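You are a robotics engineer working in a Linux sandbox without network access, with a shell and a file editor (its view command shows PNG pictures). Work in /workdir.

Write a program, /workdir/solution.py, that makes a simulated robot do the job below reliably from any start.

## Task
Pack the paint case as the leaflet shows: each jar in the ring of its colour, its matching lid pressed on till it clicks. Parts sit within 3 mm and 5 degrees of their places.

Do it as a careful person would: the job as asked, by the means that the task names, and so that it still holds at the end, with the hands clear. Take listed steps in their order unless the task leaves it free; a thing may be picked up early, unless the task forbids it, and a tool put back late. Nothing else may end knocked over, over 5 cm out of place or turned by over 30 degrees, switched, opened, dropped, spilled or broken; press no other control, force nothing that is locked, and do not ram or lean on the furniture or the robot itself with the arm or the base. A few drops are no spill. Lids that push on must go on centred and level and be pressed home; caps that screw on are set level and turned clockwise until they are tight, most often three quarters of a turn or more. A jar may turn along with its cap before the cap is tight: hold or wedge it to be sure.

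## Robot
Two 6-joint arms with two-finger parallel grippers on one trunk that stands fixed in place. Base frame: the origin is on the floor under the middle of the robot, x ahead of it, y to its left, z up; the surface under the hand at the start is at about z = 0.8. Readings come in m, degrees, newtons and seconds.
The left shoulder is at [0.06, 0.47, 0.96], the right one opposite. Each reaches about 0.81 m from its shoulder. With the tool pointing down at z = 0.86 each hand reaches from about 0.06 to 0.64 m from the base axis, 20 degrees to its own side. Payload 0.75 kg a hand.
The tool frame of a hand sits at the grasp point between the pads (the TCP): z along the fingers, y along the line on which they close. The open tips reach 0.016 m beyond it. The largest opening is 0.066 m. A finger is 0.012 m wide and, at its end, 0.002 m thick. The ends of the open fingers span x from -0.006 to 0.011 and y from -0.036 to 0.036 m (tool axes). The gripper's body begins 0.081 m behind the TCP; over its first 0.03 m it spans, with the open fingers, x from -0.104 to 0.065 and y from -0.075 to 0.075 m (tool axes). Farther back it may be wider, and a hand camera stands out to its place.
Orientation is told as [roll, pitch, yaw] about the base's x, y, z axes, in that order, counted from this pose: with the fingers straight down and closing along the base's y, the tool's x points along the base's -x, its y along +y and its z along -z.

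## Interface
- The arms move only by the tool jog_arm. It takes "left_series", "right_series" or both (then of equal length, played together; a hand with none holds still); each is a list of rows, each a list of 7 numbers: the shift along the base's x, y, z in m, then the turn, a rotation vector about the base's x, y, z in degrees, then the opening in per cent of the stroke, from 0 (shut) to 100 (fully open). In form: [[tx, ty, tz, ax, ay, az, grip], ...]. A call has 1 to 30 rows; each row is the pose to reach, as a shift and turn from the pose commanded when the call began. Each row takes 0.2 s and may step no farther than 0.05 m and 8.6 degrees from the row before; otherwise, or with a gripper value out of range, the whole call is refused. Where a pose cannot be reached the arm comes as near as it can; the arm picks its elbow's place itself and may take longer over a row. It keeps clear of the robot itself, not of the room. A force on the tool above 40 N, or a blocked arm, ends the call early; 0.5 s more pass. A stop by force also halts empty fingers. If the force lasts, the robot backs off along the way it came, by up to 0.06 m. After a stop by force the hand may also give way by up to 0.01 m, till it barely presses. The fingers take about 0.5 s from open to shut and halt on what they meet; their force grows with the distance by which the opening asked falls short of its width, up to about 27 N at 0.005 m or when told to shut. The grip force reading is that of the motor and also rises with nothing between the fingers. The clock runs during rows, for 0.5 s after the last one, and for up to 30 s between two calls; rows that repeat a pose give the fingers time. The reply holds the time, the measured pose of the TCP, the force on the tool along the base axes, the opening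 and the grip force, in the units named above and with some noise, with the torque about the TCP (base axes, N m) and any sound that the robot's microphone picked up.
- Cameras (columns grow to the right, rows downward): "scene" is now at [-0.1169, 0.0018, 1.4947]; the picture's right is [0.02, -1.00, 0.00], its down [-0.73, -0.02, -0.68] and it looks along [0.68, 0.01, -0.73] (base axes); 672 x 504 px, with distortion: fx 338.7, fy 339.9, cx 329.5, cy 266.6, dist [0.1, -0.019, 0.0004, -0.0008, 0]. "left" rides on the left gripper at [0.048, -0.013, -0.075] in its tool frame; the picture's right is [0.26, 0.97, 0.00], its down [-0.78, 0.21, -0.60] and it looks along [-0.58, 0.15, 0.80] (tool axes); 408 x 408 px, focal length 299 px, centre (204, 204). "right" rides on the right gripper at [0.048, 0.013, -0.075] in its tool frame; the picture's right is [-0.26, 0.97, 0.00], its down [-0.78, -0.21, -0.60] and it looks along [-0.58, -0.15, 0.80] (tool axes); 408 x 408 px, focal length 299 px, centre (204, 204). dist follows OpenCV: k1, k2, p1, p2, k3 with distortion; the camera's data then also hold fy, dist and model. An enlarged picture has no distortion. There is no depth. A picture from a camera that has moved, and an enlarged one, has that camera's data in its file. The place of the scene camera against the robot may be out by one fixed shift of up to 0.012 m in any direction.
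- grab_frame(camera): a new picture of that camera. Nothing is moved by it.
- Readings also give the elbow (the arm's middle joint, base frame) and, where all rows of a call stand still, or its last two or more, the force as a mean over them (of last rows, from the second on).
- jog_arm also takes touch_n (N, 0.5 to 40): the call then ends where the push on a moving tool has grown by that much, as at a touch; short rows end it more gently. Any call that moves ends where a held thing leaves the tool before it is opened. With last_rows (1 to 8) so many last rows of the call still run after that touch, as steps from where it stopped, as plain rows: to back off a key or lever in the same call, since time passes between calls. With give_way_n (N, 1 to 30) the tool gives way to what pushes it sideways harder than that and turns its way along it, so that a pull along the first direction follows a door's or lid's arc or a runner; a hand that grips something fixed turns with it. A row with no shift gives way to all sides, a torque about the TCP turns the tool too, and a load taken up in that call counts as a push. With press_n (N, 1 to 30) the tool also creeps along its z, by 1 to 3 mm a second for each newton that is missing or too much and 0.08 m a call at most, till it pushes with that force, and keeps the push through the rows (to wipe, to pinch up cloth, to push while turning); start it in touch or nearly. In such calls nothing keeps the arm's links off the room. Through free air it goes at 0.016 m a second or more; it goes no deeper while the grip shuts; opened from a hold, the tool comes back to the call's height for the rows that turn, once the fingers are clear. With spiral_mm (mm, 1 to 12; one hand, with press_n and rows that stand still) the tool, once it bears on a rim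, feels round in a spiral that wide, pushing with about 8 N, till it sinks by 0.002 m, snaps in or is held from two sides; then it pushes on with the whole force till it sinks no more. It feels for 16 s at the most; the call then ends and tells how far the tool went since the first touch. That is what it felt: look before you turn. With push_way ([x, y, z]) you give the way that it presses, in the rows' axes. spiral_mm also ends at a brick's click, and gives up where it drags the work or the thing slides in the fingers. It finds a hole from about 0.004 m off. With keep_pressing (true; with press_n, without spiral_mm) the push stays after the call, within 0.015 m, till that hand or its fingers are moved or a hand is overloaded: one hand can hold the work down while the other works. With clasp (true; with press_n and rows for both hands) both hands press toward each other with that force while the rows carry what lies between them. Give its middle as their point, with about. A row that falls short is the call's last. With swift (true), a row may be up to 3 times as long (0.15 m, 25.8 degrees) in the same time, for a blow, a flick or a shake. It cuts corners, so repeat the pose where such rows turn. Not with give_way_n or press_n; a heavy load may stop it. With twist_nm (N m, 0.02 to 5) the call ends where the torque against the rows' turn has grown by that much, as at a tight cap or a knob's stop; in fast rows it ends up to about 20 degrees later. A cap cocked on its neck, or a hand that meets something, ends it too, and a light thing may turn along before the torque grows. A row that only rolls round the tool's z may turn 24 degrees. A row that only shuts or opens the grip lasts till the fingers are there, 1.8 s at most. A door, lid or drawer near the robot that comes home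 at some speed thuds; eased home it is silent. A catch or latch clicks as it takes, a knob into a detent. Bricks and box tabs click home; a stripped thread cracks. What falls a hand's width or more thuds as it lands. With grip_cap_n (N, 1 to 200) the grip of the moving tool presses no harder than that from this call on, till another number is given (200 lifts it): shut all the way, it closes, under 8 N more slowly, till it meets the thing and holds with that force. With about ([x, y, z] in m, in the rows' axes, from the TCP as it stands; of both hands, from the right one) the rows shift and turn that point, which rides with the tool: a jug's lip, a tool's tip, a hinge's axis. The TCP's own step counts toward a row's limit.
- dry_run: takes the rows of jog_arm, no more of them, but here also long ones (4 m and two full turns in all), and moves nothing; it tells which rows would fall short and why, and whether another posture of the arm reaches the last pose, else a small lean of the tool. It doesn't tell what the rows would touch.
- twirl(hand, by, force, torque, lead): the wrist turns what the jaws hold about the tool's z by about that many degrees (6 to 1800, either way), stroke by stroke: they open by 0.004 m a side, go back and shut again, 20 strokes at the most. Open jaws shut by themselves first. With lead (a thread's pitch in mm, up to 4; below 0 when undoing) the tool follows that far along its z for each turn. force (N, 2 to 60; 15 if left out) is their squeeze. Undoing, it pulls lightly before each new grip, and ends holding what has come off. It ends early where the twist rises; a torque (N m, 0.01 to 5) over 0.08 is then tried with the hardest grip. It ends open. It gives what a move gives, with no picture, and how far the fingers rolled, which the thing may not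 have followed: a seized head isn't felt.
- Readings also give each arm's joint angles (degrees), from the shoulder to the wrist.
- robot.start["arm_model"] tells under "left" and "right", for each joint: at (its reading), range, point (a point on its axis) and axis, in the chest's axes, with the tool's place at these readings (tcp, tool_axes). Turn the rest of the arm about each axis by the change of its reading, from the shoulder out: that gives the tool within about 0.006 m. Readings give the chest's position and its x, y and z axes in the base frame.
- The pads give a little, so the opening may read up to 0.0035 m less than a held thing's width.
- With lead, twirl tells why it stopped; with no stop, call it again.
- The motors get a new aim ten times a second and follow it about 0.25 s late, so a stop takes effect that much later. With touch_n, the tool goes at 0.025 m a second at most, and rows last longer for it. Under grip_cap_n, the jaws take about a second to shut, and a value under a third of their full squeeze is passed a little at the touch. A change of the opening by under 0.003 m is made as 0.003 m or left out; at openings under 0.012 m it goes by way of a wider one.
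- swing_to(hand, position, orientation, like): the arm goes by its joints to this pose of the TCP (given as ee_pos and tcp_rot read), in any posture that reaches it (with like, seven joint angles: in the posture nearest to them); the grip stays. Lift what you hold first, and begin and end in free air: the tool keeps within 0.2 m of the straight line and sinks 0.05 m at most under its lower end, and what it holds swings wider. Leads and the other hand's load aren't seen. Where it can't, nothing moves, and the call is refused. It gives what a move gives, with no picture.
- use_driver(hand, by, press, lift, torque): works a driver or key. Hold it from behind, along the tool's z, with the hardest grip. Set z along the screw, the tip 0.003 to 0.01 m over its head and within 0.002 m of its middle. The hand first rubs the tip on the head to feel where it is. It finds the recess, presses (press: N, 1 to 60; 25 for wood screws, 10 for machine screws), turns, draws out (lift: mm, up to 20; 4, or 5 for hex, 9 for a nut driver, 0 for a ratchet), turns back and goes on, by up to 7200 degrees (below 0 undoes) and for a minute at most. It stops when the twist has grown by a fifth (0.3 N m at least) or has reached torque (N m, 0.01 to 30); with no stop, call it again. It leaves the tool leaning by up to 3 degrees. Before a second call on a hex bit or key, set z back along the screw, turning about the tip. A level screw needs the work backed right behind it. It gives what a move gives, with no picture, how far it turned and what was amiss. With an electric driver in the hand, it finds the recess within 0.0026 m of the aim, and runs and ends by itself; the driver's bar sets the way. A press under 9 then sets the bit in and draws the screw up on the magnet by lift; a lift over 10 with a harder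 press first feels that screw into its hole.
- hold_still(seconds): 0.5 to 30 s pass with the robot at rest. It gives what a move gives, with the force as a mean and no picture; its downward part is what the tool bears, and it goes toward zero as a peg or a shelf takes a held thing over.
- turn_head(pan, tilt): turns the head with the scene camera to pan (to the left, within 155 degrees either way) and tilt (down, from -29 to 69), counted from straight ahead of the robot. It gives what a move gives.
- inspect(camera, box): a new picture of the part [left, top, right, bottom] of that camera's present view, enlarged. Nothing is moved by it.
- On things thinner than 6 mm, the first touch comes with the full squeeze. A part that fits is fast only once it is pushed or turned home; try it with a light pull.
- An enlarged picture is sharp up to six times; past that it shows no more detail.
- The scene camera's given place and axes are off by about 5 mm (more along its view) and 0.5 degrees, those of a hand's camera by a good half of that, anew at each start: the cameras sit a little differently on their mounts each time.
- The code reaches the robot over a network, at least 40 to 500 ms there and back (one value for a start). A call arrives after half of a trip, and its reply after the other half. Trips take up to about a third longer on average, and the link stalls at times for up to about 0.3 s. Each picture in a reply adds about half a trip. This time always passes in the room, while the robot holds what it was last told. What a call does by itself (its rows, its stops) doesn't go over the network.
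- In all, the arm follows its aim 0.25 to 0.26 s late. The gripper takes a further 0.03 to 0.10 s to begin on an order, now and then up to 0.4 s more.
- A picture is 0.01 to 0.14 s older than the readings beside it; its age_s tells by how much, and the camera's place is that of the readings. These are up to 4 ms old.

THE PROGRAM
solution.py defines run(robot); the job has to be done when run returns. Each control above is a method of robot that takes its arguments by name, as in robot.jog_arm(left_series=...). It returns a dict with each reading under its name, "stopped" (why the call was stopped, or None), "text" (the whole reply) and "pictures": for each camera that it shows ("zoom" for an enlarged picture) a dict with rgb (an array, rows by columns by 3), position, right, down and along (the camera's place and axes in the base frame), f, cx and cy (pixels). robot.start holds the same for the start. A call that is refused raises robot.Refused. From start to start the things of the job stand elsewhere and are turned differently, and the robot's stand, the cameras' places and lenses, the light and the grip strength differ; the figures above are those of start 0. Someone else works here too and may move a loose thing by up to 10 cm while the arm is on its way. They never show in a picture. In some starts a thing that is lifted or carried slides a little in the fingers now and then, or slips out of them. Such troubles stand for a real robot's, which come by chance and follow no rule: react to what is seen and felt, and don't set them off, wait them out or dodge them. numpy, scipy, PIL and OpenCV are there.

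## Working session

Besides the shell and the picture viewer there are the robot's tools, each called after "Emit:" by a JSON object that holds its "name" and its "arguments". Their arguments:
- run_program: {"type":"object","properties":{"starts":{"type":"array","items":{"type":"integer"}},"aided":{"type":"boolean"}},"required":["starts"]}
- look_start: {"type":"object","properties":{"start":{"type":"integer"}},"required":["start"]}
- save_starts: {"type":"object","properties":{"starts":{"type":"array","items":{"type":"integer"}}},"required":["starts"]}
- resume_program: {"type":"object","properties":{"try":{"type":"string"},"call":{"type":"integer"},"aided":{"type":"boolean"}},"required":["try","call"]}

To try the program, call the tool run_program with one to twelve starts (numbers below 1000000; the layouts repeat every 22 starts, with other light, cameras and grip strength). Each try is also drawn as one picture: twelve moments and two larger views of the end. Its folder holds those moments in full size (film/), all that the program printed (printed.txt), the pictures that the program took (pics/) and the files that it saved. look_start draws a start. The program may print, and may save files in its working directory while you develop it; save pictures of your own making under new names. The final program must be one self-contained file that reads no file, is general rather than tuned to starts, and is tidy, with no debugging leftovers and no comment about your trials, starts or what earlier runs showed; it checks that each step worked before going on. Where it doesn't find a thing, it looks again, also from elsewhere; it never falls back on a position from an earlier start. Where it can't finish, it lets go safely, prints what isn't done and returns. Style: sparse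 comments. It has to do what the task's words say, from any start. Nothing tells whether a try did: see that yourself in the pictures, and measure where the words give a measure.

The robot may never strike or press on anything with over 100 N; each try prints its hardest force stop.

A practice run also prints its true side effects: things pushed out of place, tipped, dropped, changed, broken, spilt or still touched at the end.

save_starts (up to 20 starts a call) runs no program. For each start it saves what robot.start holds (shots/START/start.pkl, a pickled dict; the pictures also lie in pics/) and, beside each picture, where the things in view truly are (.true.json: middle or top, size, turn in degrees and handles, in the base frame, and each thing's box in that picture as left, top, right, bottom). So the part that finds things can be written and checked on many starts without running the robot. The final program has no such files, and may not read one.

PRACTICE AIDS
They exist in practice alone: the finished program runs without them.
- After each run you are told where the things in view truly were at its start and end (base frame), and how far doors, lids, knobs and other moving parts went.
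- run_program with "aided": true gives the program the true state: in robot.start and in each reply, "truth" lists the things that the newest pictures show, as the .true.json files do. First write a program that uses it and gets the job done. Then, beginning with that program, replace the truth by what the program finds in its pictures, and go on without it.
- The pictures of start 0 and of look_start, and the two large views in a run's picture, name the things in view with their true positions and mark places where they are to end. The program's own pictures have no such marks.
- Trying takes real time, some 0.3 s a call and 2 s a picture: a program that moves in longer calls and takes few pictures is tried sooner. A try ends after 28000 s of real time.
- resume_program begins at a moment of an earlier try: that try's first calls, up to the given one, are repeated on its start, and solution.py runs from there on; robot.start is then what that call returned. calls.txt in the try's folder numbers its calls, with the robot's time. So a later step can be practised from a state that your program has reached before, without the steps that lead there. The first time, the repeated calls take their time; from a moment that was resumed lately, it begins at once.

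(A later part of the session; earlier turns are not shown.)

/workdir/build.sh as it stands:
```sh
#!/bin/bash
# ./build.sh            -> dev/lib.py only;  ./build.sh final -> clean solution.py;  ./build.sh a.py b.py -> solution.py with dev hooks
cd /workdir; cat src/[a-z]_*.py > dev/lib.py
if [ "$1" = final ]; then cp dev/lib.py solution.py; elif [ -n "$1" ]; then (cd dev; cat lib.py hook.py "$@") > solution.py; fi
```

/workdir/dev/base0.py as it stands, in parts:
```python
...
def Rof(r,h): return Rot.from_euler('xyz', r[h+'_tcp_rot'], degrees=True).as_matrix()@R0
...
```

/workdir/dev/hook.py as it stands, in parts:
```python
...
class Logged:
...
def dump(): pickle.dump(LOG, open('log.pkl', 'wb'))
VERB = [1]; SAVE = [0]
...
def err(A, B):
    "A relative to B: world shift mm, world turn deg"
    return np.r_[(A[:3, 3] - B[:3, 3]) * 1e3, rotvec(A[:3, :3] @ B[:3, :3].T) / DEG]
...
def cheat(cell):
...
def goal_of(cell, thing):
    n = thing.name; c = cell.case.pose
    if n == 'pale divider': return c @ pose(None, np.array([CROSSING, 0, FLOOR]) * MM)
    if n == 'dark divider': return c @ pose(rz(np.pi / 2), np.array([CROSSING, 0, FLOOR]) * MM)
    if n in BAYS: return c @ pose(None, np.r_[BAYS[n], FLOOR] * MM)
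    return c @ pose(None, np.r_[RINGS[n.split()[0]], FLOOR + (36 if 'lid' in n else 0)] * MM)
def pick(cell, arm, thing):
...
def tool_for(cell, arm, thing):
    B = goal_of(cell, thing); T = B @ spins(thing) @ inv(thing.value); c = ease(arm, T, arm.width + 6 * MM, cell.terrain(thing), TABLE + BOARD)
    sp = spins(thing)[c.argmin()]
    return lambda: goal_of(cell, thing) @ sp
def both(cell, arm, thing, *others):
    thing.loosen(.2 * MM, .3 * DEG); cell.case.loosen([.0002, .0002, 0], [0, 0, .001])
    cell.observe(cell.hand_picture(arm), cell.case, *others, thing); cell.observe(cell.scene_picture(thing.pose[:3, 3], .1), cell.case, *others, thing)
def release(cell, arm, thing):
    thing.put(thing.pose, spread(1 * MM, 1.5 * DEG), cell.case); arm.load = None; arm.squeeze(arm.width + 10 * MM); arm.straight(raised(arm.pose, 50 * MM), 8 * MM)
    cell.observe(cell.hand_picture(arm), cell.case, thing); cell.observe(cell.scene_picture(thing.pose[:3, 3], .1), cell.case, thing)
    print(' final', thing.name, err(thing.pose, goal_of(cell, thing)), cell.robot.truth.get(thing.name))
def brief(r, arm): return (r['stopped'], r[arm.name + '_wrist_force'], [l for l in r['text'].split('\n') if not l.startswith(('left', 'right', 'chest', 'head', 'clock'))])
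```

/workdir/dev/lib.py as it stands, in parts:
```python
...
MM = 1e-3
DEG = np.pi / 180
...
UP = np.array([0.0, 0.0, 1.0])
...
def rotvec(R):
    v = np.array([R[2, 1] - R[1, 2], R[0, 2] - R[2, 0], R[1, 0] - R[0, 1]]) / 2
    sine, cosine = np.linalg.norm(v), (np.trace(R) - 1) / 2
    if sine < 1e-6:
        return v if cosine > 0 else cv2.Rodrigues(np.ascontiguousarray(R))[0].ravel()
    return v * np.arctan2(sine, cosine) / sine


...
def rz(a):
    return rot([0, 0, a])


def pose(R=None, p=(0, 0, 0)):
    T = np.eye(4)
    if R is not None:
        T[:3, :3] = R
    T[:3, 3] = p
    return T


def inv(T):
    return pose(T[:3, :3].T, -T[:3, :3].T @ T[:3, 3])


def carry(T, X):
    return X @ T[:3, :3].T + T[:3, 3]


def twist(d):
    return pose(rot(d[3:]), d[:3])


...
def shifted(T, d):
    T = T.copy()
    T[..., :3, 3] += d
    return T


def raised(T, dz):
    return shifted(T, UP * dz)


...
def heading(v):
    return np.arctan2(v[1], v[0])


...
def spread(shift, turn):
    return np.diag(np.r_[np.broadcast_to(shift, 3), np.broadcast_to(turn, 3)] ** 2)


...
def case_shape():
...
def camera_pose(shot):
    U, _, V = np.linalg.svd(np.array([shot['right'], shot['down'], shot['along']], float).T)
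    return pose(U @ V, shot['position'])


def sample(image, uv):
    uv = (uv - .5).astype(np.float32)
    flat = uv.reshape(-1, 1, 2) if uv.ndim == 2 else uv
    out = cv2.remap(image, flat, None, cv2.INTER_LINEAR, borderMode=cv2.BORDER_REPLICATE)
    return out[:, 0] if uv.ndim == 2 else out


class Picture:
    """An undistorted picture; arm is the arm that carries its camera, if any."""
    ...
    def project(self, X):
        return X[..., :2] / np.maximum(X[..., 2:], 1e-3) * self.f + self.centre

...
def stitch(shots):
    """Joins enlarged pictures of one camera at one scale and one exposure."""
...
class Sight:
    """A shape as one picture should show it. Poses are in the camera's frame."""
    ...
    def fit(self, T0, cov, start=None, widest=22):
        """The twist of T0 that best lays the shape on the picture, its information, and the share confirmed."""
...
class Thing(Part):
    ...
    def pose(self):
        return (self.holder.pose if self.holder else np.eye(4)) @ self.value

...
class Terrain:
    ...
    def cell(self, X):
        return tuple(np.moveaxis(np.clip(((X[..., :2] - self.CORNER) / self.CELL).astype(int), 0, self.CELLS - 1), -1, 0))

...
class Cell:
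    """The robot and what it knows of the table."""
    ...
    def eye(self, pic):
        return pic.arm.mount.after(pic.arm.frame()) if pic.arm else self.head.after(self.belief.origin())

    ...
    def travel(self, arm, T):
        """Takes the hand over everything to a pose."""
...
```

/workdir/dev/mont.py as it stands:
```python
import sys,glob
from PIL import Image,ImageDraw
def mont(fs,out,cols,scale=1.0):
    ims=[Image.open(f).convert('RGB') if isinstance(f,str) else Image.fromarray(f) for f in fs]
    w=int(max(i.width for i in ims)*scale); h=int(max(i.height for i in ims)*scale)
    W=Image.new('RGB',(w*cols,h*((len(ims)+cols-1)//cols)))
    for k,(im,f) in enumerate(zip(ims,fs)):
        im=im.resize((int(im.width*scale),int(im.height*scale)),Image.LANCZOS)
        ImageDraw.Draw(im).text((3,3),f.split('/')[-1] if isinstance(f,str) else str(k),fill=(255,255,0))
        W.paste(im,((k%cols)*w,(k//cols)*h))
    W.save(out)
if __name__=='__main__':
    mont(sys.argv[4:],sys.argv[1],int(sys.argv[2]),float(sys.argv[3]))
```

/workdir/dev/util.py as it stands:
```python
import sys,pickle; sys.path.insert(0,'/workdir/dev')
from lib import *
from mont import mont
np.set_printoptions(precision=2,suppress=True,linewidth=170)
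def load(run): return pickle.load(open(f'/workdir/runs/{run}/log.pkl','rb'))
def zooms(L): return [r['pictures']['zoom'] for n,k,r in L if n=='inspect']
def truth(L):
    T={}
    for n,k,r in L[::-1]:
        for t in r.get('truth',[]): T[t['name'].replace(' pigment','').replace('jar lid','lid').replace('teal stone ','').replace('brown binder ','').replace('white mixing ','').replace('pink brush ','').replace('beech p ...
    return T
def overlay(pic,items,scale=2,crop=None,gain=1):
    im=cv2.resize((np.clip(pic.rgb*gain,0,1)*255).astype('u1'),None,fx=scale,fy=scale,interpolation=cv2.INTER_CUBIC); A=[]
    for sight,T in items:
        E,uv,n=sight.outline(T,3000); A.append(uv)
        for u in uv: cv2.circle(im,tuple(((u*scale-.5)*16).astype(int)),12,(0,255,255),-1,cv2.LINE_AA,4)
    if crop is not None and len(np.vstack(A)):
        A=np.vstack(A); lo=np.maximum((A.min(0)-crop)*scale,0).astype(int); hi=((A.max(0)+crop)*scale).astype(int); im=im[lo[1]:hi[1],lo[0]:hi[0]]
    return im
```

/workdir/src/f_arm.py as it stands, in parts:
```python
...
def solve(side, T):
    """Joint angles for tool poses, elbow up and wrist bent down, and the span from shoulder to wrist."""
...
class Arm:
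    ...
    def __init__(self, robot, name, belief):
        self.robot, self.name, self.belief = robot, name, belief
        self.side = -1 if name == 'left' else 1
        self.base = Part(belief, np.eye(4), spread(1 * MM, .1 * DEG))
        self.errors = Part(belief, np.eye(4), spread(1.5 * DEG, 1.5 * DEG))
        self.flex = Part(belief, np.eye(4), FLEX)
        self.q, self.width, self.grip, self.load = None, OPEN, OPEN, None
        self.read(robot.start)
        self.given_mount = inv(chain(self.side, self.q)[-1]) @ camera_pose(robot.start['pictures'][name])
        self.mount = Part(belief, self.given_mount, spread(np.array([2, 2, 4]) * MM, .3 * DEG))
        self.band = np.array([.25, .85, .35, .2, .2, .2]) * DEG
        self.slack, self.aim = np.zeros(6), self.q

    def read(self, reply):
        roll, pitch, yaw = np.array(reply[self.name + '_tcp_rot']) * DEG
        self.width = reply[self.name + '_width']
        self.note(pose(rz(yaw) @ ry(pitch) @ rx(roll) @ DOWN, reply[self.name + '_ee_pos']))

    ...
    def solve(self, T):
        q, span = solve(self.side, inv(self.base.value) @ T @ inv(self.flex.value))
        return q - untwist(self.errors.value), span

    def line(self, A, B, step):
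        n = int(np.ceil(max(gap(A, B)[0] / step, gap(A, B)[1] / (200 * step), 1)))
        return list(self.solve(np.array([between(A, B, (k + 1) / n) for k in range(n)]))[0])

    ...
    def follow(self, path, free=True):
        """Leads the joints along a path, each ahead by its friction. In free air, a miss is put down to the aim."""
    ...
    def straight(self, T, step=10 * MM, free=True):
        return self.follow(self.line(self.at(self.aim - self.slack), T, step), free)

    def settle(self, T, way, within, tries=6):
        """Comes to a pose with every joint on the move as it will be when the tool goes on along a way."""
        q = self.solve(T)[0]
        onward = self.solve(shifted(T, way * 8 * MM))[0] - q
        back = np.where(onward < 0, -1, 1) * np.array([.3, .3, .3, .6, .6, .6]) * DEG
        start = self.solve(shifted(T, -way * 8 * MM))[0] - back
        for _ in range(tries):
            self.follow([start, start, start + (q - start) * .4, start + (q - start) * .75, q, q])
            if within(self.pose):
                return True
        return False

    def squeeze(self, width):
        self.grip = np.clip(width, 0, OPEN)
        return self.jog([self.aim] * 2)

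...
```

```bash
cd /workdir && python3 - <<'E'
s=open('src/f_arm.py').read()
s=s.replace("self.band = np.array([.25, .85, .35, .2, .2, .2]) * DEG","self.band = np.array([.1, .7, .45, .25, .18, .07]) * DEG")
i=s.index('    def settle('); j=s.index('    def squeeze')
s=s[:i]+'''    def run_up(self, T, way, length):
        """A path to a pose along a way, which draws back first so that each joint arrives from a known side."""
        start = shifted(T, -way * length)
        first, q = self.solve(start)[0], self.solve(T)[0]
        sign = np.where(q - first + [0, .1 * DEG, 0, 0, 0, 0] < 0, -1, 1)
        back = first - sign * np.array([.3, .25, .3, .6, .6, .6]) * DEG
        return [back, back, first] + self.line(start, T, max(2.5 * MM, length / 6))

'''+s[j:]
open('src/f_arm.py','w').write(s)
E
sed -i 's/FLOOR + (36 if/FLOOR + (37 if/' dev/hook.py
cat > dev/x2.py <<'E'
def run(robot):
    R=Logged(robot); cell=Cell(R); VERB[0]=2; SAVE[0]=1
    try:
        cheat(cell); arm=cell.arms[1]
        for name in ('pale divider','dark divider'):
            thing=cell.things[name]; pick(cell,arm,thing); goal=tool_for(cell,arm,thing); T=lambda h: raised(goal(),h*MM)@inv(thing.value)
            top=26 if 'pale' in name else 31
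            cell.travel(arm,T(top+14)); both(cell,arm,thing); arm.follow(arm.run_up(T(top+3),-UP,8*MM)); both(cell,arm,thing); VERB[0]=1
            arm.follow(arm.run_up(T(top+3),-UP,8*MM)); 
            for k in range(14):
                r=arm.follow(arm.run_up(T(21),-UP,(top-21+6)*MM),free=False); e=err(thing.pose,goal()); print(' peck',R.n,e,brief(r,arm))
                if e[2]<23.5: break
                if k%4==3: both(cell,arm,thing); print('  seen',err(thing.pose,goal()))
                arm.aim=arm.aim+.6*(arm.solve(raised(thing.pose,(21-e[2])*MM)@inv(thing.value))[0]+arm.slack-arm.aim)
                arm.straight(T(top+4),4*MM,free=False)
            else: return
            both(cell,arm,thing); print('  seen',err(thing.pose,goal()))
            for h in (14,6,-3): r=arm.straight(T(h),3*MM,free=False); print(' down',err(thing.pose,goal()),brief(r,arm))
            release(cell,arm,thing); VERB[0]=2
    finally: dump()
E
./build.sh x2.py
```

```text
(no output)
```

Emit:
{"name": "run_program", "arguments": {"starts": [8], "aided": true}}

```text
start 8: the program ran to its end; ended at 123 s after 81 calls; force stops 0; side effects: none; picture: runs/015_start8/film.png
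truly, at the start (base frame, m): beech paint case middle [0.38, 0.01, 0.817], turned -90.0 degrees; white pigment jar middle [0.357, 0.364, 0.831], turned 26.0 degrees; yellow pigment jar middle [0.44, 0.312, 0.831], turned -90.0 degrees; red pigment jar middle [0.427, 0.456, 0.831], turned -89.0 degrees; green pigment jar middle [0.445, 0.206, 0.831], turned -70.0 degrees; blue pigment jar middle [0.37, 0.456, 0.831], turned -90.0 degrees; black pigment jar middle [0.427, 0.399, 0.831], turned -92.0 degrees; pale divider middle [0.388, -0.262, 0.828], turned -86.0 degrees; dark divider middle [0.438, -0.259, 0.828], turned -86.0 degrees; teal stone muller middle [0.458, -0.401, 0.844], turned 155.0 degrees; brown binder bottle middle [0.321, -0.235, 0.851], turned 92.0 degrees; white mixing cup middle [0.276, -0.381, 0.836], turned 82.0 degrees; pink brush soap middle [0.311, -0.303, 0.837], turned -86.0 degrees; white jar lid middle [0.306, 0.482, 0.814], turned -165.0 degrees; yellow jar lid middle [0.3, 0.312, 0.814], turned -90.0 degrees; red jar lid middle [0.376, 0.222, 0.814], turned -167.0 degrees
truly, at the end (base frame, m): beech paint case middle [0.38, 0.01, 0.817], turned -90.0 degrees; white pigment jar middle [0.357, 0.364, 0.831], turned 26.0 degrees; yellow pigment jar middle [0.44, 0.312, 0.831], turned -90.0 degrees; red pigment jar middle [0.427, 0.456, 0.831], turned -89.0 degrees; green pigment jar middle [0.445, 0.206, 0.831], turned -70.0 degrees; blue pigment jar middle [0.37, 0.456, 0.831], turned -90.0 degrees; black pigment jar middle [0.427, 0.399, 0.831], turned -92.0 degrees; pale divider middle [0.381, -0.082, 0.829], turned -90.0 degrees; dark divider middle [0.379, -0.082, 0.839], turned -180.0 degrees; teal stone muller middle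 [0.455, -0.402, 0.844], turned 156.0 degrees; brown binder bottle middle [0.319, -0.235, 0.851], turned 92.0 degrees; white mixing cup middle [0.273, -0.382, 0.836], turned 82.0 degrees; pink brush soap middle [0.308, -0.303, 0.837], turned -86.0 degrees; white jar lid middle [0.306, 0.482, 0.814], turned -165.0 degrees; yellow jar lid middle [0.3, 0.312, 0.814], turned -90.0 degrees; red jar lid middle [0.376, 0.222, 0.814], turned -167.0 degrees
8 -0.22 -0.18 -0.07] (None, [0.2, 0.0, 4.6], [])
 down [ 2.69 -1.05  7.66 -0.23 -0.2  -0.11] (None, [2.8, 3.0, 4.3], [])
 down [ 2.73 -0.81  0.01  0.16 -0.32  0.03] (None, [3.2, 4.4, 7.3], [])
 final pale divider [ 2.53 -0.69  0.07 -0.21 -4.   -0.06] {'name': 'pale divider', 'centre': [0.38, -0.083, 0.829], 'size': [0.125, 0.006, 0.04], 'yaw': -90.0, 'tilt': 0, 'foot_top_z': [0.809, 0.849], 'call': 51}
pick dark divider cost 0.04 0.09 lean 0.0 call 51
   [53] right dark divider share 0.71 paint 0.78 d [ 0.57 -0.72 -0.58] [-0.13 -0.03 -0.1 ] mah 0.8 
   [55] right dark divider share 0.70 paint 0.80 d [-0.49  0.07 -0.06] [ 0.    0.06 -0.15] mah 1.1 
 at grasp [-2.18 -0.55 -2.11 -0.18  0.75 -0.18]
 width 0.0048 32.5 [-0.66  0.18 -2.11 -0.05  0.26 -0.18]
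   [60] right dark divider share 0.47 paint 0.50 d [-0.    1.67  0.34] [-0.17 -0.66  1.23] mah 1.5 
 in hand [ 0.15 -2.71 -2.65 -0.09  0.64 -1.41]
   [62] right case share 0.88 paint 1.00 d [-0.26  2.45  1.42] [0.29 0.38 0.08] mah 2.2 
   [62] right dark divider share 0.55 paint 0.60 d [ 0.01  0.08 -0.21] [-0.22 -0.3  -1.2 ] mah 3.2 
   [63] scene case share 0.89 paint 0.99 d [-0.07 -0.07  0.02] [ 0.01 -0.01 -0.01] mah 0.6 
   [63] scene dark divider share 0.27 paint 0.94 d [-0.37 -0.7   0.66] [ 0.28  0.15 -0.1 ] mah 2.7 LOST
   [65] right case share 0.83 paint 0.96 d [-0.22  0.21  0.31] [0.08 0.09 0.09] mah 1.2 
   [65] right dark divider share 0.57 paint 0.74 d [ 0.    0.25 -0.4 ] [-0.1  -0.18 -0.45] mah 1.4 
   [66] scene case share 0.89 paint 0.99 d [-0.02 -0.15  0.03] [ 0.   -0.01 -0.01] mah 0.7 
   [66] scene dark divider share 0.28 paint 0.84 d [-0.85  0.13 -0.02] [ 0.11 -1.08 -0.26] mah 1.3 LOST
 peck 68 [ 0.74  0.48 31.31  0.54 -0.22 -0.04] (None, [-2.7, -3.0, 19.9], [])
 peck 70 [-0.5   0.2  30.37  0.16 -0.14  0.45] (None, [-0.1, -0.9, 21.5], [])
 peck 72 [-0.48 -1.62 21.21 -0.47  0.44 -0.27] (None, [1.9, 0.8, 8.7], [])
   [74] scene dark divider share 0.27 paint 0.59 d [0.16 0.01 0.02] [-0.03  0.19  0.05] mah 0.3 LOST
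  seen [-0.75 -2.28 21.34 -0.41  0.66 -0.65]
 down [-0.31 -1.96 21.06 -0.17  0.45 -0.34] (None, [-0.8, 0.0, 19.4], [])
 down [ 0.5  -1.44 19.24  0.04  0.04 -0.26] (None, [-4.3, -6.4, 24.5], [])
 down [ 2.54 -1.68 14.13  0.24 -0.37 -0.29] (None, [-5.8, -9.1, 28.2], [])
 final dark divider [  2.85   0.13  12.09  -0.79   2.75 179.4 ] {'name': 'dark divider', 'centre': [0.379, -0.082, 0.839], 'size': [0.141, 0.006, 0.04], 'yaw': -180.0, 'tilt': 6, 'foot_top_z': [0.812, 0.866], 'call': 81}
```

```bash
cd /workdir/runs/015_start8 && sed -n 9,24p printed.txt | cut -c1-180; ls ov_*|wc -l; python3 ../../dev/mont.py /tmp/a.png 4 .42 $(ls ov_* | sed -n '6,8p;11,12p;15,16p;18,20p;23,24p')
```

```text
pick pale divider cost 0.04 0.02 lean 0.0 call 15
   [17] right pale divider share 0.91 paint 0.98 d [ 0.9  -2.8  -1.16] [ 0.16 -0.17  0.04] mah 1.2 
   [19] right pale divider share 0.88 paint 0.96 d [ 0.06  0.15 -0.18] [ 0.18 -0.01 -0.  ] mah 1.0 
 at grasp [ 0.9  -1.55 -0.01  0.09 -0.07 -0.05]
 width 0.0048 33.3 [ 1.69 -2.1  -0.33  0.02 -0.39  0.04]
   [24] right pale divider share 0.80 paint 0.57 d [ 0.54  2.24 -1.02] [ 0.94 -0.21  0.17] mah 2.1 
 in hand [ 1.84  0.02  0.52 -0.51  0.19 -0.15]
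   [26] right case share 0.84 paint 0.64 d [ 0.25 -1.58 -0.25] [0.09 0.04 0.07] mah 1.4 
   [26] right pale divider share 0.80 paint 0.55 d [ 0.12  0.13 -0.18] [-0.18 -0.04 -0.22] mah 0.9 
   [27] scene case share 0.89 paint 0.99 d [0.01 0.01 0.07] [ 0.02 -0.03 -0.02] mah 0.4 
   [27] scene pale divider share 0.94 paint 0.99 d [0.42 0.35 0.93] [0.15 0.2  0.14] mah 2.6 
   [29] right case share 0.79 paint 0.67 d [ 0.31 -0.27 -0.25] [ 0.02 -0.    0.01] mah 1.6 
   [29] right pale divider share 0.78 paint 0.48 d [-0.17 -0.05 -0.14] [-0.21  0.11 -0.06] mah 1.1 
   [30] scene case share 0.90 paint 0.99 d [-0.21  0.01  0.03] [ 0.01 -0.01 -0.01] mah 1.2 
   [30] scene pale divider share 0.97 paint 0.97 d [0.2  0.24 0.25] [0.09 0.04 0.08] mah 1.9 
 peck 32 [ 0.89 -0.39 26.03 -0.17 -0.27  0.05] (None, [2.0, 2.9, 11.8], [])
29
```

View /tmp/a.png

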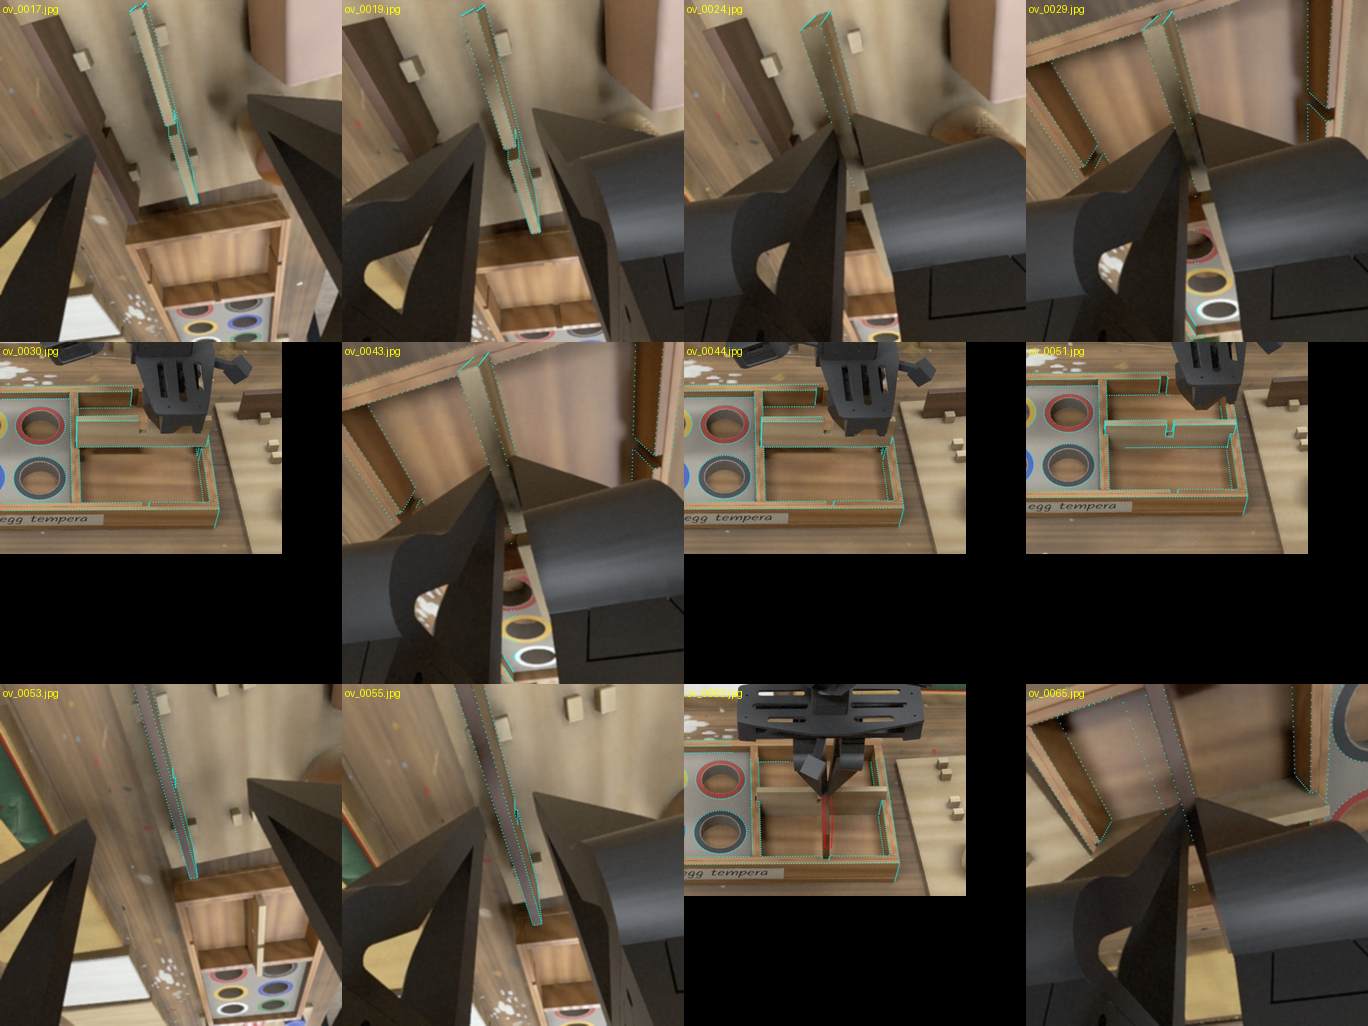

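```bash
cd /workdir/runs/015_start8 && grep -E "peck|seen|down" printed.txt | head -12| cut -c1-150; python3 - <<'E'
import sys; sys.path.insert(0,'/workdir/dev')
from util import *
L=load('015_start8'); ims=[]
for i in (51,66,74,81):
    im=list(L[i][2]['pictures'].values())[0]['rgb']; im=(np.clip((im/255.)**.7*1.1,0,1)*255).astype('u1')
    ims.append(cv2.resize(im[60:420,130:570],None,fx=1.5,fy=1.5,interpolation=cv2.INTER_CUBIC))
mont(ims,'/tmp/a.png',2)
for i in (60,63,66,74,81): print(i,[ (t['centre'],t['yaw'],t['tilt'],t['foot_top_z']) for t in L[i][2]['truth'] if 'dark' in t['name']])
E
```

```text
 peck 32 [ 0.89 -0.39 26.03 -0.17 -0.27  0.05] (None, [2.0, 2.9, 11.8], [])
 peck 34 [-0.26 -0.17 26.17  0.12 -0.07 -0.16] (None, [4.0, 4.7, 14.5], [])
 peck 36 [ 0.22 -0.59 25.7  -0.07  0.11  0.05] (None, [3.0, 2.8, 12.6], [])
 peck 38 [ 0.47  0.27 26.06 -0.07 -0.29  0.05] (None, [2.8, 4.3, 14.6], [])
  seen [-2.71  0.38 25.75 -0.13  0.21 -0.04]
 peck 42 [ 2.38 -1.24 22.93 -0.06 -0.21 -0.01] (None, [1.6, 2.7, 4.5], [])
  seen [-0.   -0.76 22.82  0.06 -0.35 -0.18]
 down [ 2.7  -1.23 15.38 -0.22 -0.18 -0.07] (None, [0.2, 0.0, 4.6], [])
 down [ 2.69 -1.05  7.66 -0.23 -0.2  -0.11] (None, [2.8, 3.0, 4.3], [])
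 down [ 2.73 -0.81  0.01  0.16 -0.32  0.03] (None, [3.2, 4.4, 7.3], [])
 peck 68 [ 0.74  0.48 31.31  0.54 -0.22 -0.04] (None, [-2.7, -3.0, 19.9], [])
 peck 70 [-0.5   0.2  30.37  0.16 -0.14  0.45] (None, [-0.1, -0.9, 21.5], [])
60 [([0.438, -0.262, 0.852], -86.0, 12, [0.818, 0.887])]
63 [([0.379, -0.085, 0.855], 178.0, 4, [0.835, 0.875])]
66 [([0.38, -0.082, 0.848], -180.0, 6, [0.822, 0.874])]
74 [([0.379, -0.082, 0.84], -180.0, 6, [0.813, 0.867])]
81 [([0.379, -0.082, 0.839], -180.0, 6, [0.812, 0.866])]
```

View /tmp/a.png

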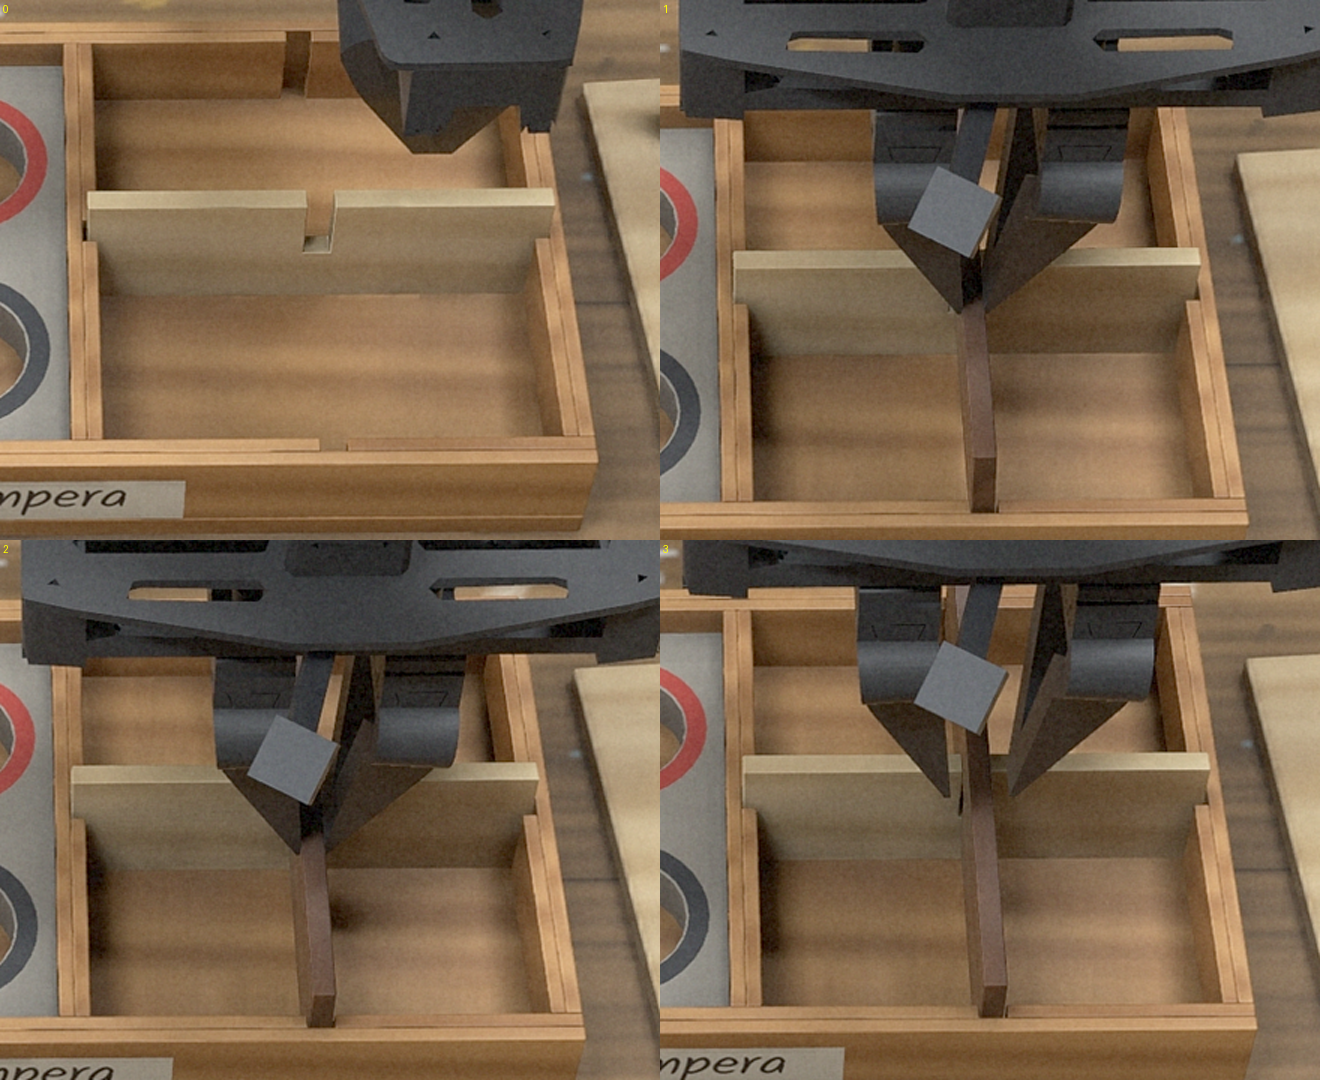

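```bash
cd /workdir/dev && cat > replay.py <<'E'
import sys,pickle,os
class Replay:
    class Refused(Exception): pass
    def __init__(s,run): s.L=pickle.load(open(f'/workdir/runs/{run}/log.pkl','rb')); s.start=s.L[0][2]; s.i=0
    def __getattr__(s,name):
        def f(**k):
            s.i+=1
            if s.i>=len(s.L) or s.L[s.i][0]!=name: print('DIVERGED at',s.i,name); raise SystemExit
            return s.L[s.i][2]
        return f
def module(path):
    g={'__name__':'sol'}; exec(compile(open(path).read(),path,'exec'),g); g['dump']=lambda:None; return g
if __name__=='__main__':
    os.makedirs('/tmp/rp',exist_ok=True); os.chdir('/tmp/rp'); os.system('rm -f ov_*')
    g=module(sys.argv[2] if len(sys.argv)>2 else f'/workdir/runs/{sys.argv[1]}/solution.py'); g['run'](Replay(sys.argv[1]))
E
sed 's/VERB\[0\]=1$/VERB[0]=2/; s/; VERB\[0\]=1/; VERB[0]=2/' ../runs/015_start8/solution.py > /tmp/s.py; python3 replay.py 015_start8 /tmp/s.py | sed -n '27,42p' | cut -c1-150
python3 - <<'E'
from util import *
from base0 import Rof
L=load('015_start8')
for i in range(25,52):
    n,k,r=L[i]
    if n=='jog_arm': print(i,'read',np.array(r['right_ee_pos'])*1e3,r['right_tcp_rot'],r['right_joint angles'],r['right_wrist_force'])
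    else: print(i,[(t['centre'],t['yaw'],t['tilt']) for t in r['truth'] if 'pale' in t['name'] or 'case' in t['name']])
E
```

```text
 peck 38 [ 0.47  0.27 26.06 -0.07 -0.29  0.05] (None, [2.8, 4.3, 14.6], [])
   [39] right case share 0.76 paint 0.63 d [-0.12  0.33  0.25] [0.1  0.04 0.01] mah 0.9 
   [39] right pale divider share 0.81 paint 0.53 d [-0.   -0.22 -0.06] [-0.47 -0.09 -0.04] mah 1.8 
   [40] scene case share 0.90 paint 0.99 d [-0.1   0.04  0.01] [-0.01 -0.02 -0.02] mah 0.7 
   [40] scene pale divider share 0.95 paint 0.97 d [0.23 0.1  0.07] [0.03 0.05 0.  ] mah 1.3 
  seen [-2.71  0.38 25.75 -0.13  0.21 -0.04]
 peck 42 [ 2.38 -1.24 22.93 -0.06 -0.21 -0.01] (None, [1.6, 2.7, 4.5], [])
   [43] right case share 0.79 paint 0.67 d [ 0.06 -0.18  0.14] [0.01 0.03 0.  ] mah 0.7 
   [43] right pale divider share 0.79 paint 0.67 d [ 0.01  0.1  -0.22] [ 0.06  0.04 -0.14] mah 0.8 
   [44] scene case share 0.91 paint 0.99 d [-0.08 -0.07  0.03] [ 0.   -0.01 -0.01] mah 0.6 
   [44] scene pale divider share 0.94 paint 0.94 d [0.05 0.2  0.15] [0.15 0.17 0.  ] mah 1.6 
  seen [-0.   -0.76 22.82  0.06 -0.35 -0.18]
 down [ 2.7  -1.23 15.38 -0.22 -0.18 -0.07] (None, [0.2, 0.0, 4.6], [])
 down [ 2.69 -1.05  7.66 -0.23 -0.2  -0.11] (None, [2.8, 3.0, 4.3], [])
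 down [ 2.73 -0.81  0.01  0.16 -0.32  0.03] (None, [3.2, 4.4, 7.3], [])
   [50] right case share 0.81 paint 0.79 d [ 0.21 -0.02 -0.05] [-0.    0.02 -0.02] mah 0.7 
25 read [ 379.5 -101.1  884.4] [-0.9, 1.7, 92.2] [49.9, 31.5, 0.0, 78.0, -2.0, 71.1, -41.8] [1.3, 2.1, 4.3]
26 [([0.38, 0.01, 0.817], -90.0, 0), ([0.378, -0.082, 0.867], -91.0, 0)]
27 [([0.38, 0.01, 0.817], -90.0, 0), ([0.378, -0.082, 0.867], -91.0, 0)]
28 read [ 378.3 -102.7  875.6] [-1.2, 1.9, 92.6] [49.9, 31.7, 0.0, 79.5, -2.3, 69.4, -41.9] [1.5, 1.8, 3.9]
29 [([0.38, 0.01, 0.817], -90.0, 0), ([0.377, -0.084, 0.858], -90.0, 0)]
30 [([0.38, 0.01, 0.817], -90.0, 0), ([0.377, -0.084, 0.858], -90.0, 0)]
31 read [ 378.4 -101.   875.4] [-1.1, 1.4, 93.1] [49.9, 31.7, 0.0, 79.5, -1.9, 69.1, -42.5] [1.5, 2.6, 4.1]
32 read [ 378.9 -102.5  872.5] [-1.5, 1.9, 92.8] [50.0, 31.9, 0.0, 79.8, -2.6, 68.7, -41.9] [2.0, 2.9, 11.8]
33 read [ 377.1 -103.1  873.9] [-0.8, 2.1, 92.6] [50.0, 31.9, 0.0, 79.5, -2.1, 69.6, -41.9] [-0.1, -0.1, -7.7]
34 read [ 377.8 -102.5  872.5] [-1.3, 1.6, 92.6] [50.0, 31.7, 0.0, 80.2, -2.2, 68.4, -41.9] [4.0, 4.7, 14.5]
35 read [ 377.9 -103.2  876.5] [-1.0, 1.9, 92.7] [50.0, 31.7, 0.0, 79.4, -2.2, 69.7, -42.0] [-1.8, -1.0, -6.8]
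36 read [ 378.5 -102.8  872.1] [-1.1, 1.8, 92.8] [49.9, 32.0, 0.0, 79.8, -2.2, 68.9, -42.2] [3.0, 2.8, 12.6]
37 read [ 378.5 -102.3  876.4] [-1.0, 2.1, 92.7] [50.0, 32.0, 0.0, 78.9, -2.3, 70.1, -42.0] [-1.3, -1.7, -5.8]
38 read [ 378.5 -101.9  872.5] [-1.5, 1.8, 92.8] [50.1, 31.9, 0.0, 79.9, -2.5, 68.6, -41.9] [2.8, 4.3, 14.6]
39 [([0.38, 0.01, 0.817], -90.0, 0), ([0.377, -0.083, 0.855], -90.0, 0)]
40 [([0.38, 0.01, 0.817], -90.0, 0), ([0.377, -0.083, 0.855], -90.0, 0)]
41 read [ 379.7 -102.7  876.5] [-1.3, 2.1, 92.9] [50.0, 31.9, 0.0, 79.1, -2.6, 69.7, -42.1] [1.7, 2.8, -5.4]
42 read [ 380.5 -103.2  869.5] [-1.9, 1.7, 92.8] [49.9, 32.0, 0.0, 80.3, -2.8, 67.8, -41.9] [1.6, 2.7, 4.5]
43 [([0.38, 0.01, 0.817], -90.0, 0), ([0.379, -0.084, 0.852], -90.0, 1)]
44 [([0.38, 0.01, 0.817], -90.0, 0), ([0.379, -0.084, 0.852], -90.0, 1)]
45 read [ 380.6 -103.   862.2] [-1.7, 2.0, 92.9] [49.9, 32.8, 0.0, 80.5, -2.8, 67.1, -41.9] [0.2, 0.0, 4.6]
46 read [ 380.5 -102.8  854.5] [-1.7, 2.0, 92.9] [49.9, 33.4, 0.0, 80.9, -2.9, 66.1, -41.9] [2.8, 3.0, 4.3]
47 read [ 380.4 -102.8  846.7] [-1.8, 1.6, 93.1] [49.8, 33.8, 0.0, 81.8, -2.7, 64.4, -42.1] [3.2, 4.4, 7.3]
48 read [ 379.4 -104.3  844. ] [-1.5, 1.9, 93.1] [49.8, 34.0, 0.0, 82.0, -2.7, 64.4, -42.1] [1.5, 2.4, 3.8]
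49 read [ 381.8 -105.2  892.2] [-1.4, 2.4, 92.9] [49.7, 30.8, 0.0, 77.7, -2.8, 72.3, -42.4] [-0.4, 0.3, -6.8]
50 [([0.38, 0.01, 0.817], -90.0, 0), ([0.38, -0.083, 0.829], -90.0, 0)]
51 [([0.38, 0.01, 0.817], -90.0, 0), ([0.38, -0.083, 0.829], -90.0, 0)]
```

```bash
cd /workdir/dev && python3 - <<'E'
from util import *
from base0 import Rof
for run in ('015_start8','009_start113'):
  L=load(run)
  for h in ('left','right'):
    A=[];b=[];rows=[]
    for i,(n,k,r) in enumerate(L):
        if h+'_ee_pos' in r: W=pose(Rof(r,h),r[h+'_ee_pos'])
        if h in r.get('pictures',{}):
            C=camera_pose(r['pictures'][h]); M=inv(W)@C; A.append(np.c_[W[:3,:3],np.eye(3)]); b.append(C[:3,3]-W[:3,3]); rows.append((i,round(heading(-W[:3,0])/DEG),M[:3,3]*1e3,rotvec(M[:3,:3])/DEG))
    if len(A)>5:
        for r in rows[:9]: print(*r)
        A=np.vstack(A); b=np.concatenate(b); x=np.linalg.lstsq(A,b,rcond=None)[0]; print(run,h,x*1e3,'res',(A@x-b).std()*1e3)
E
```

```text
0 0 [ 49.71  11.42 -75.24] [-25.72 -33.29 100.76]
12 20 [ 49.59  12.43 -75.55] [-25.66 -33.43 100.79]
14 62 [ 49.39  13.99 -75.69] [-25.64 -33.36 100.82]
17 96 [ 48.77  14.43 -74.43] [-25.79 -33.02 100.87]
19 97 [ 49.15  14.37 -74.8 ] [-25.76 -33.31 100.79]
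24 97 [ 48.87  14.35 -75.32] [-25.7  -33.37 100.8 ]
26 92 [ 49.2   14.03 -75.2 ] [-25.69 -33.3  100.77]
29 93 [ 49.64  13.99 -74.7 ] [-25.78 -33.32 100.78]
39 93 [ 49.33  14.25 -75.09] [-25.74 -33.35 100.8 ]
015_start8 right [ 48.22  12.7  -73.75  -1.51  -1.     1.41] res 0.20610862566596214
0 0 [ 47.24 -12.37 -73.86] [-31.31 -24.01  72.45]
15 -41 [ 46.92 -11.48 -73.99] [-31.37 -24.03  72.42]
17 -16 [ 47.72 -11.79 -73.27] [-31.22 -23.99  72.49]
19 -66 [ 48.76 -11.62 -73.81] [-31.21 -24.01  72.58]
21 8 [ 47.06 -12.31 -73.94] [-31.26 -24.05  72.5 ]
23 -21 [ 47.3  -11.07 -73.49] [-31.25 -23.97  72.34]
25 5 [ 48.49 -12.19 -73.54] [-31.34 -24.08  72.45]
009_start113 left [ 48.71 -12.55 -69.84   1.2    0.43   3.89] res 0.4031518999344018
0 0 [ 49.17  13.82 -75.16] [-25.84 -33.35 100.82]
28 52 [ 46.23  14.04 -74.86] [-25.94 -33.5  100.77]
30 76 [ 47.19  13.95 -74.37] [-25.91 -33.4  100.82]
32 27 [ 47.79  14.08 -75.37] [-25.8  -33.56 100.68]
34 13 [ 49.33  13.99 -75.21] [-25.73 -33.32 100.79]
36 20 [ 49.78  14.02 -74.5 ] [-25.79 -33.36 100.9 ]
38 28 [ 48.1   14.17 -75.16] [-25.78 -33.44 100.75]
009_start113 right [ 48.23  12.69 -73.44  -1.14   1.     1.68] res 0.36614129479741514
```

```bash
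cd /workdir/dev && cat > t10.py <<'E'
from util import *
def tp(t): return pose(rz(t['yaw']*DEG),[*t['centre'][:2],t['foot_top_z'][0]])
def survey(run):
    L=load(run); TR=truth(L); Z=zooms(L); m=stitch(Z[:8]); C=camera_pose(Z[0]); pic=Picture(m); s=Sight(pic,case_shape(),C[2,:3]); T=inv(C)@tp(TR['case'])
    for k in range(3):
        d,info,sh=s.fit(T,spread(.008,.01) if k<2 else spread(.003,.005),widest=30); T=T@twist(d)
    return pic,tp(TR['case'])@inv(T),TR
def rect(pic,C,z,res=.001):
    x,y=np.meshgrid(np.arange(.85,.15,-res),np.arange(.75,-.75,-res),indexing='ij')
    return (sample(pic.rgb,pic.project(carry(inv(C),np.stack([x,y,0*x+z],-1)))).clip(0,1)**.8*255).astype('u1')
if __name__=='__main__':
    mont([rect(*survey(f'009_start{k}')[:2],.8,.0018) for k in (110,112,114,116,117,120)],'/tmp/a.png',2,.85)
    Z=zooms(load('010_start118')); mont([Z[8]['rgb'],Z[9]['rgb']],'/tmp/b.png',2)
E
python3 t10.py
```

```text
(no output)
```

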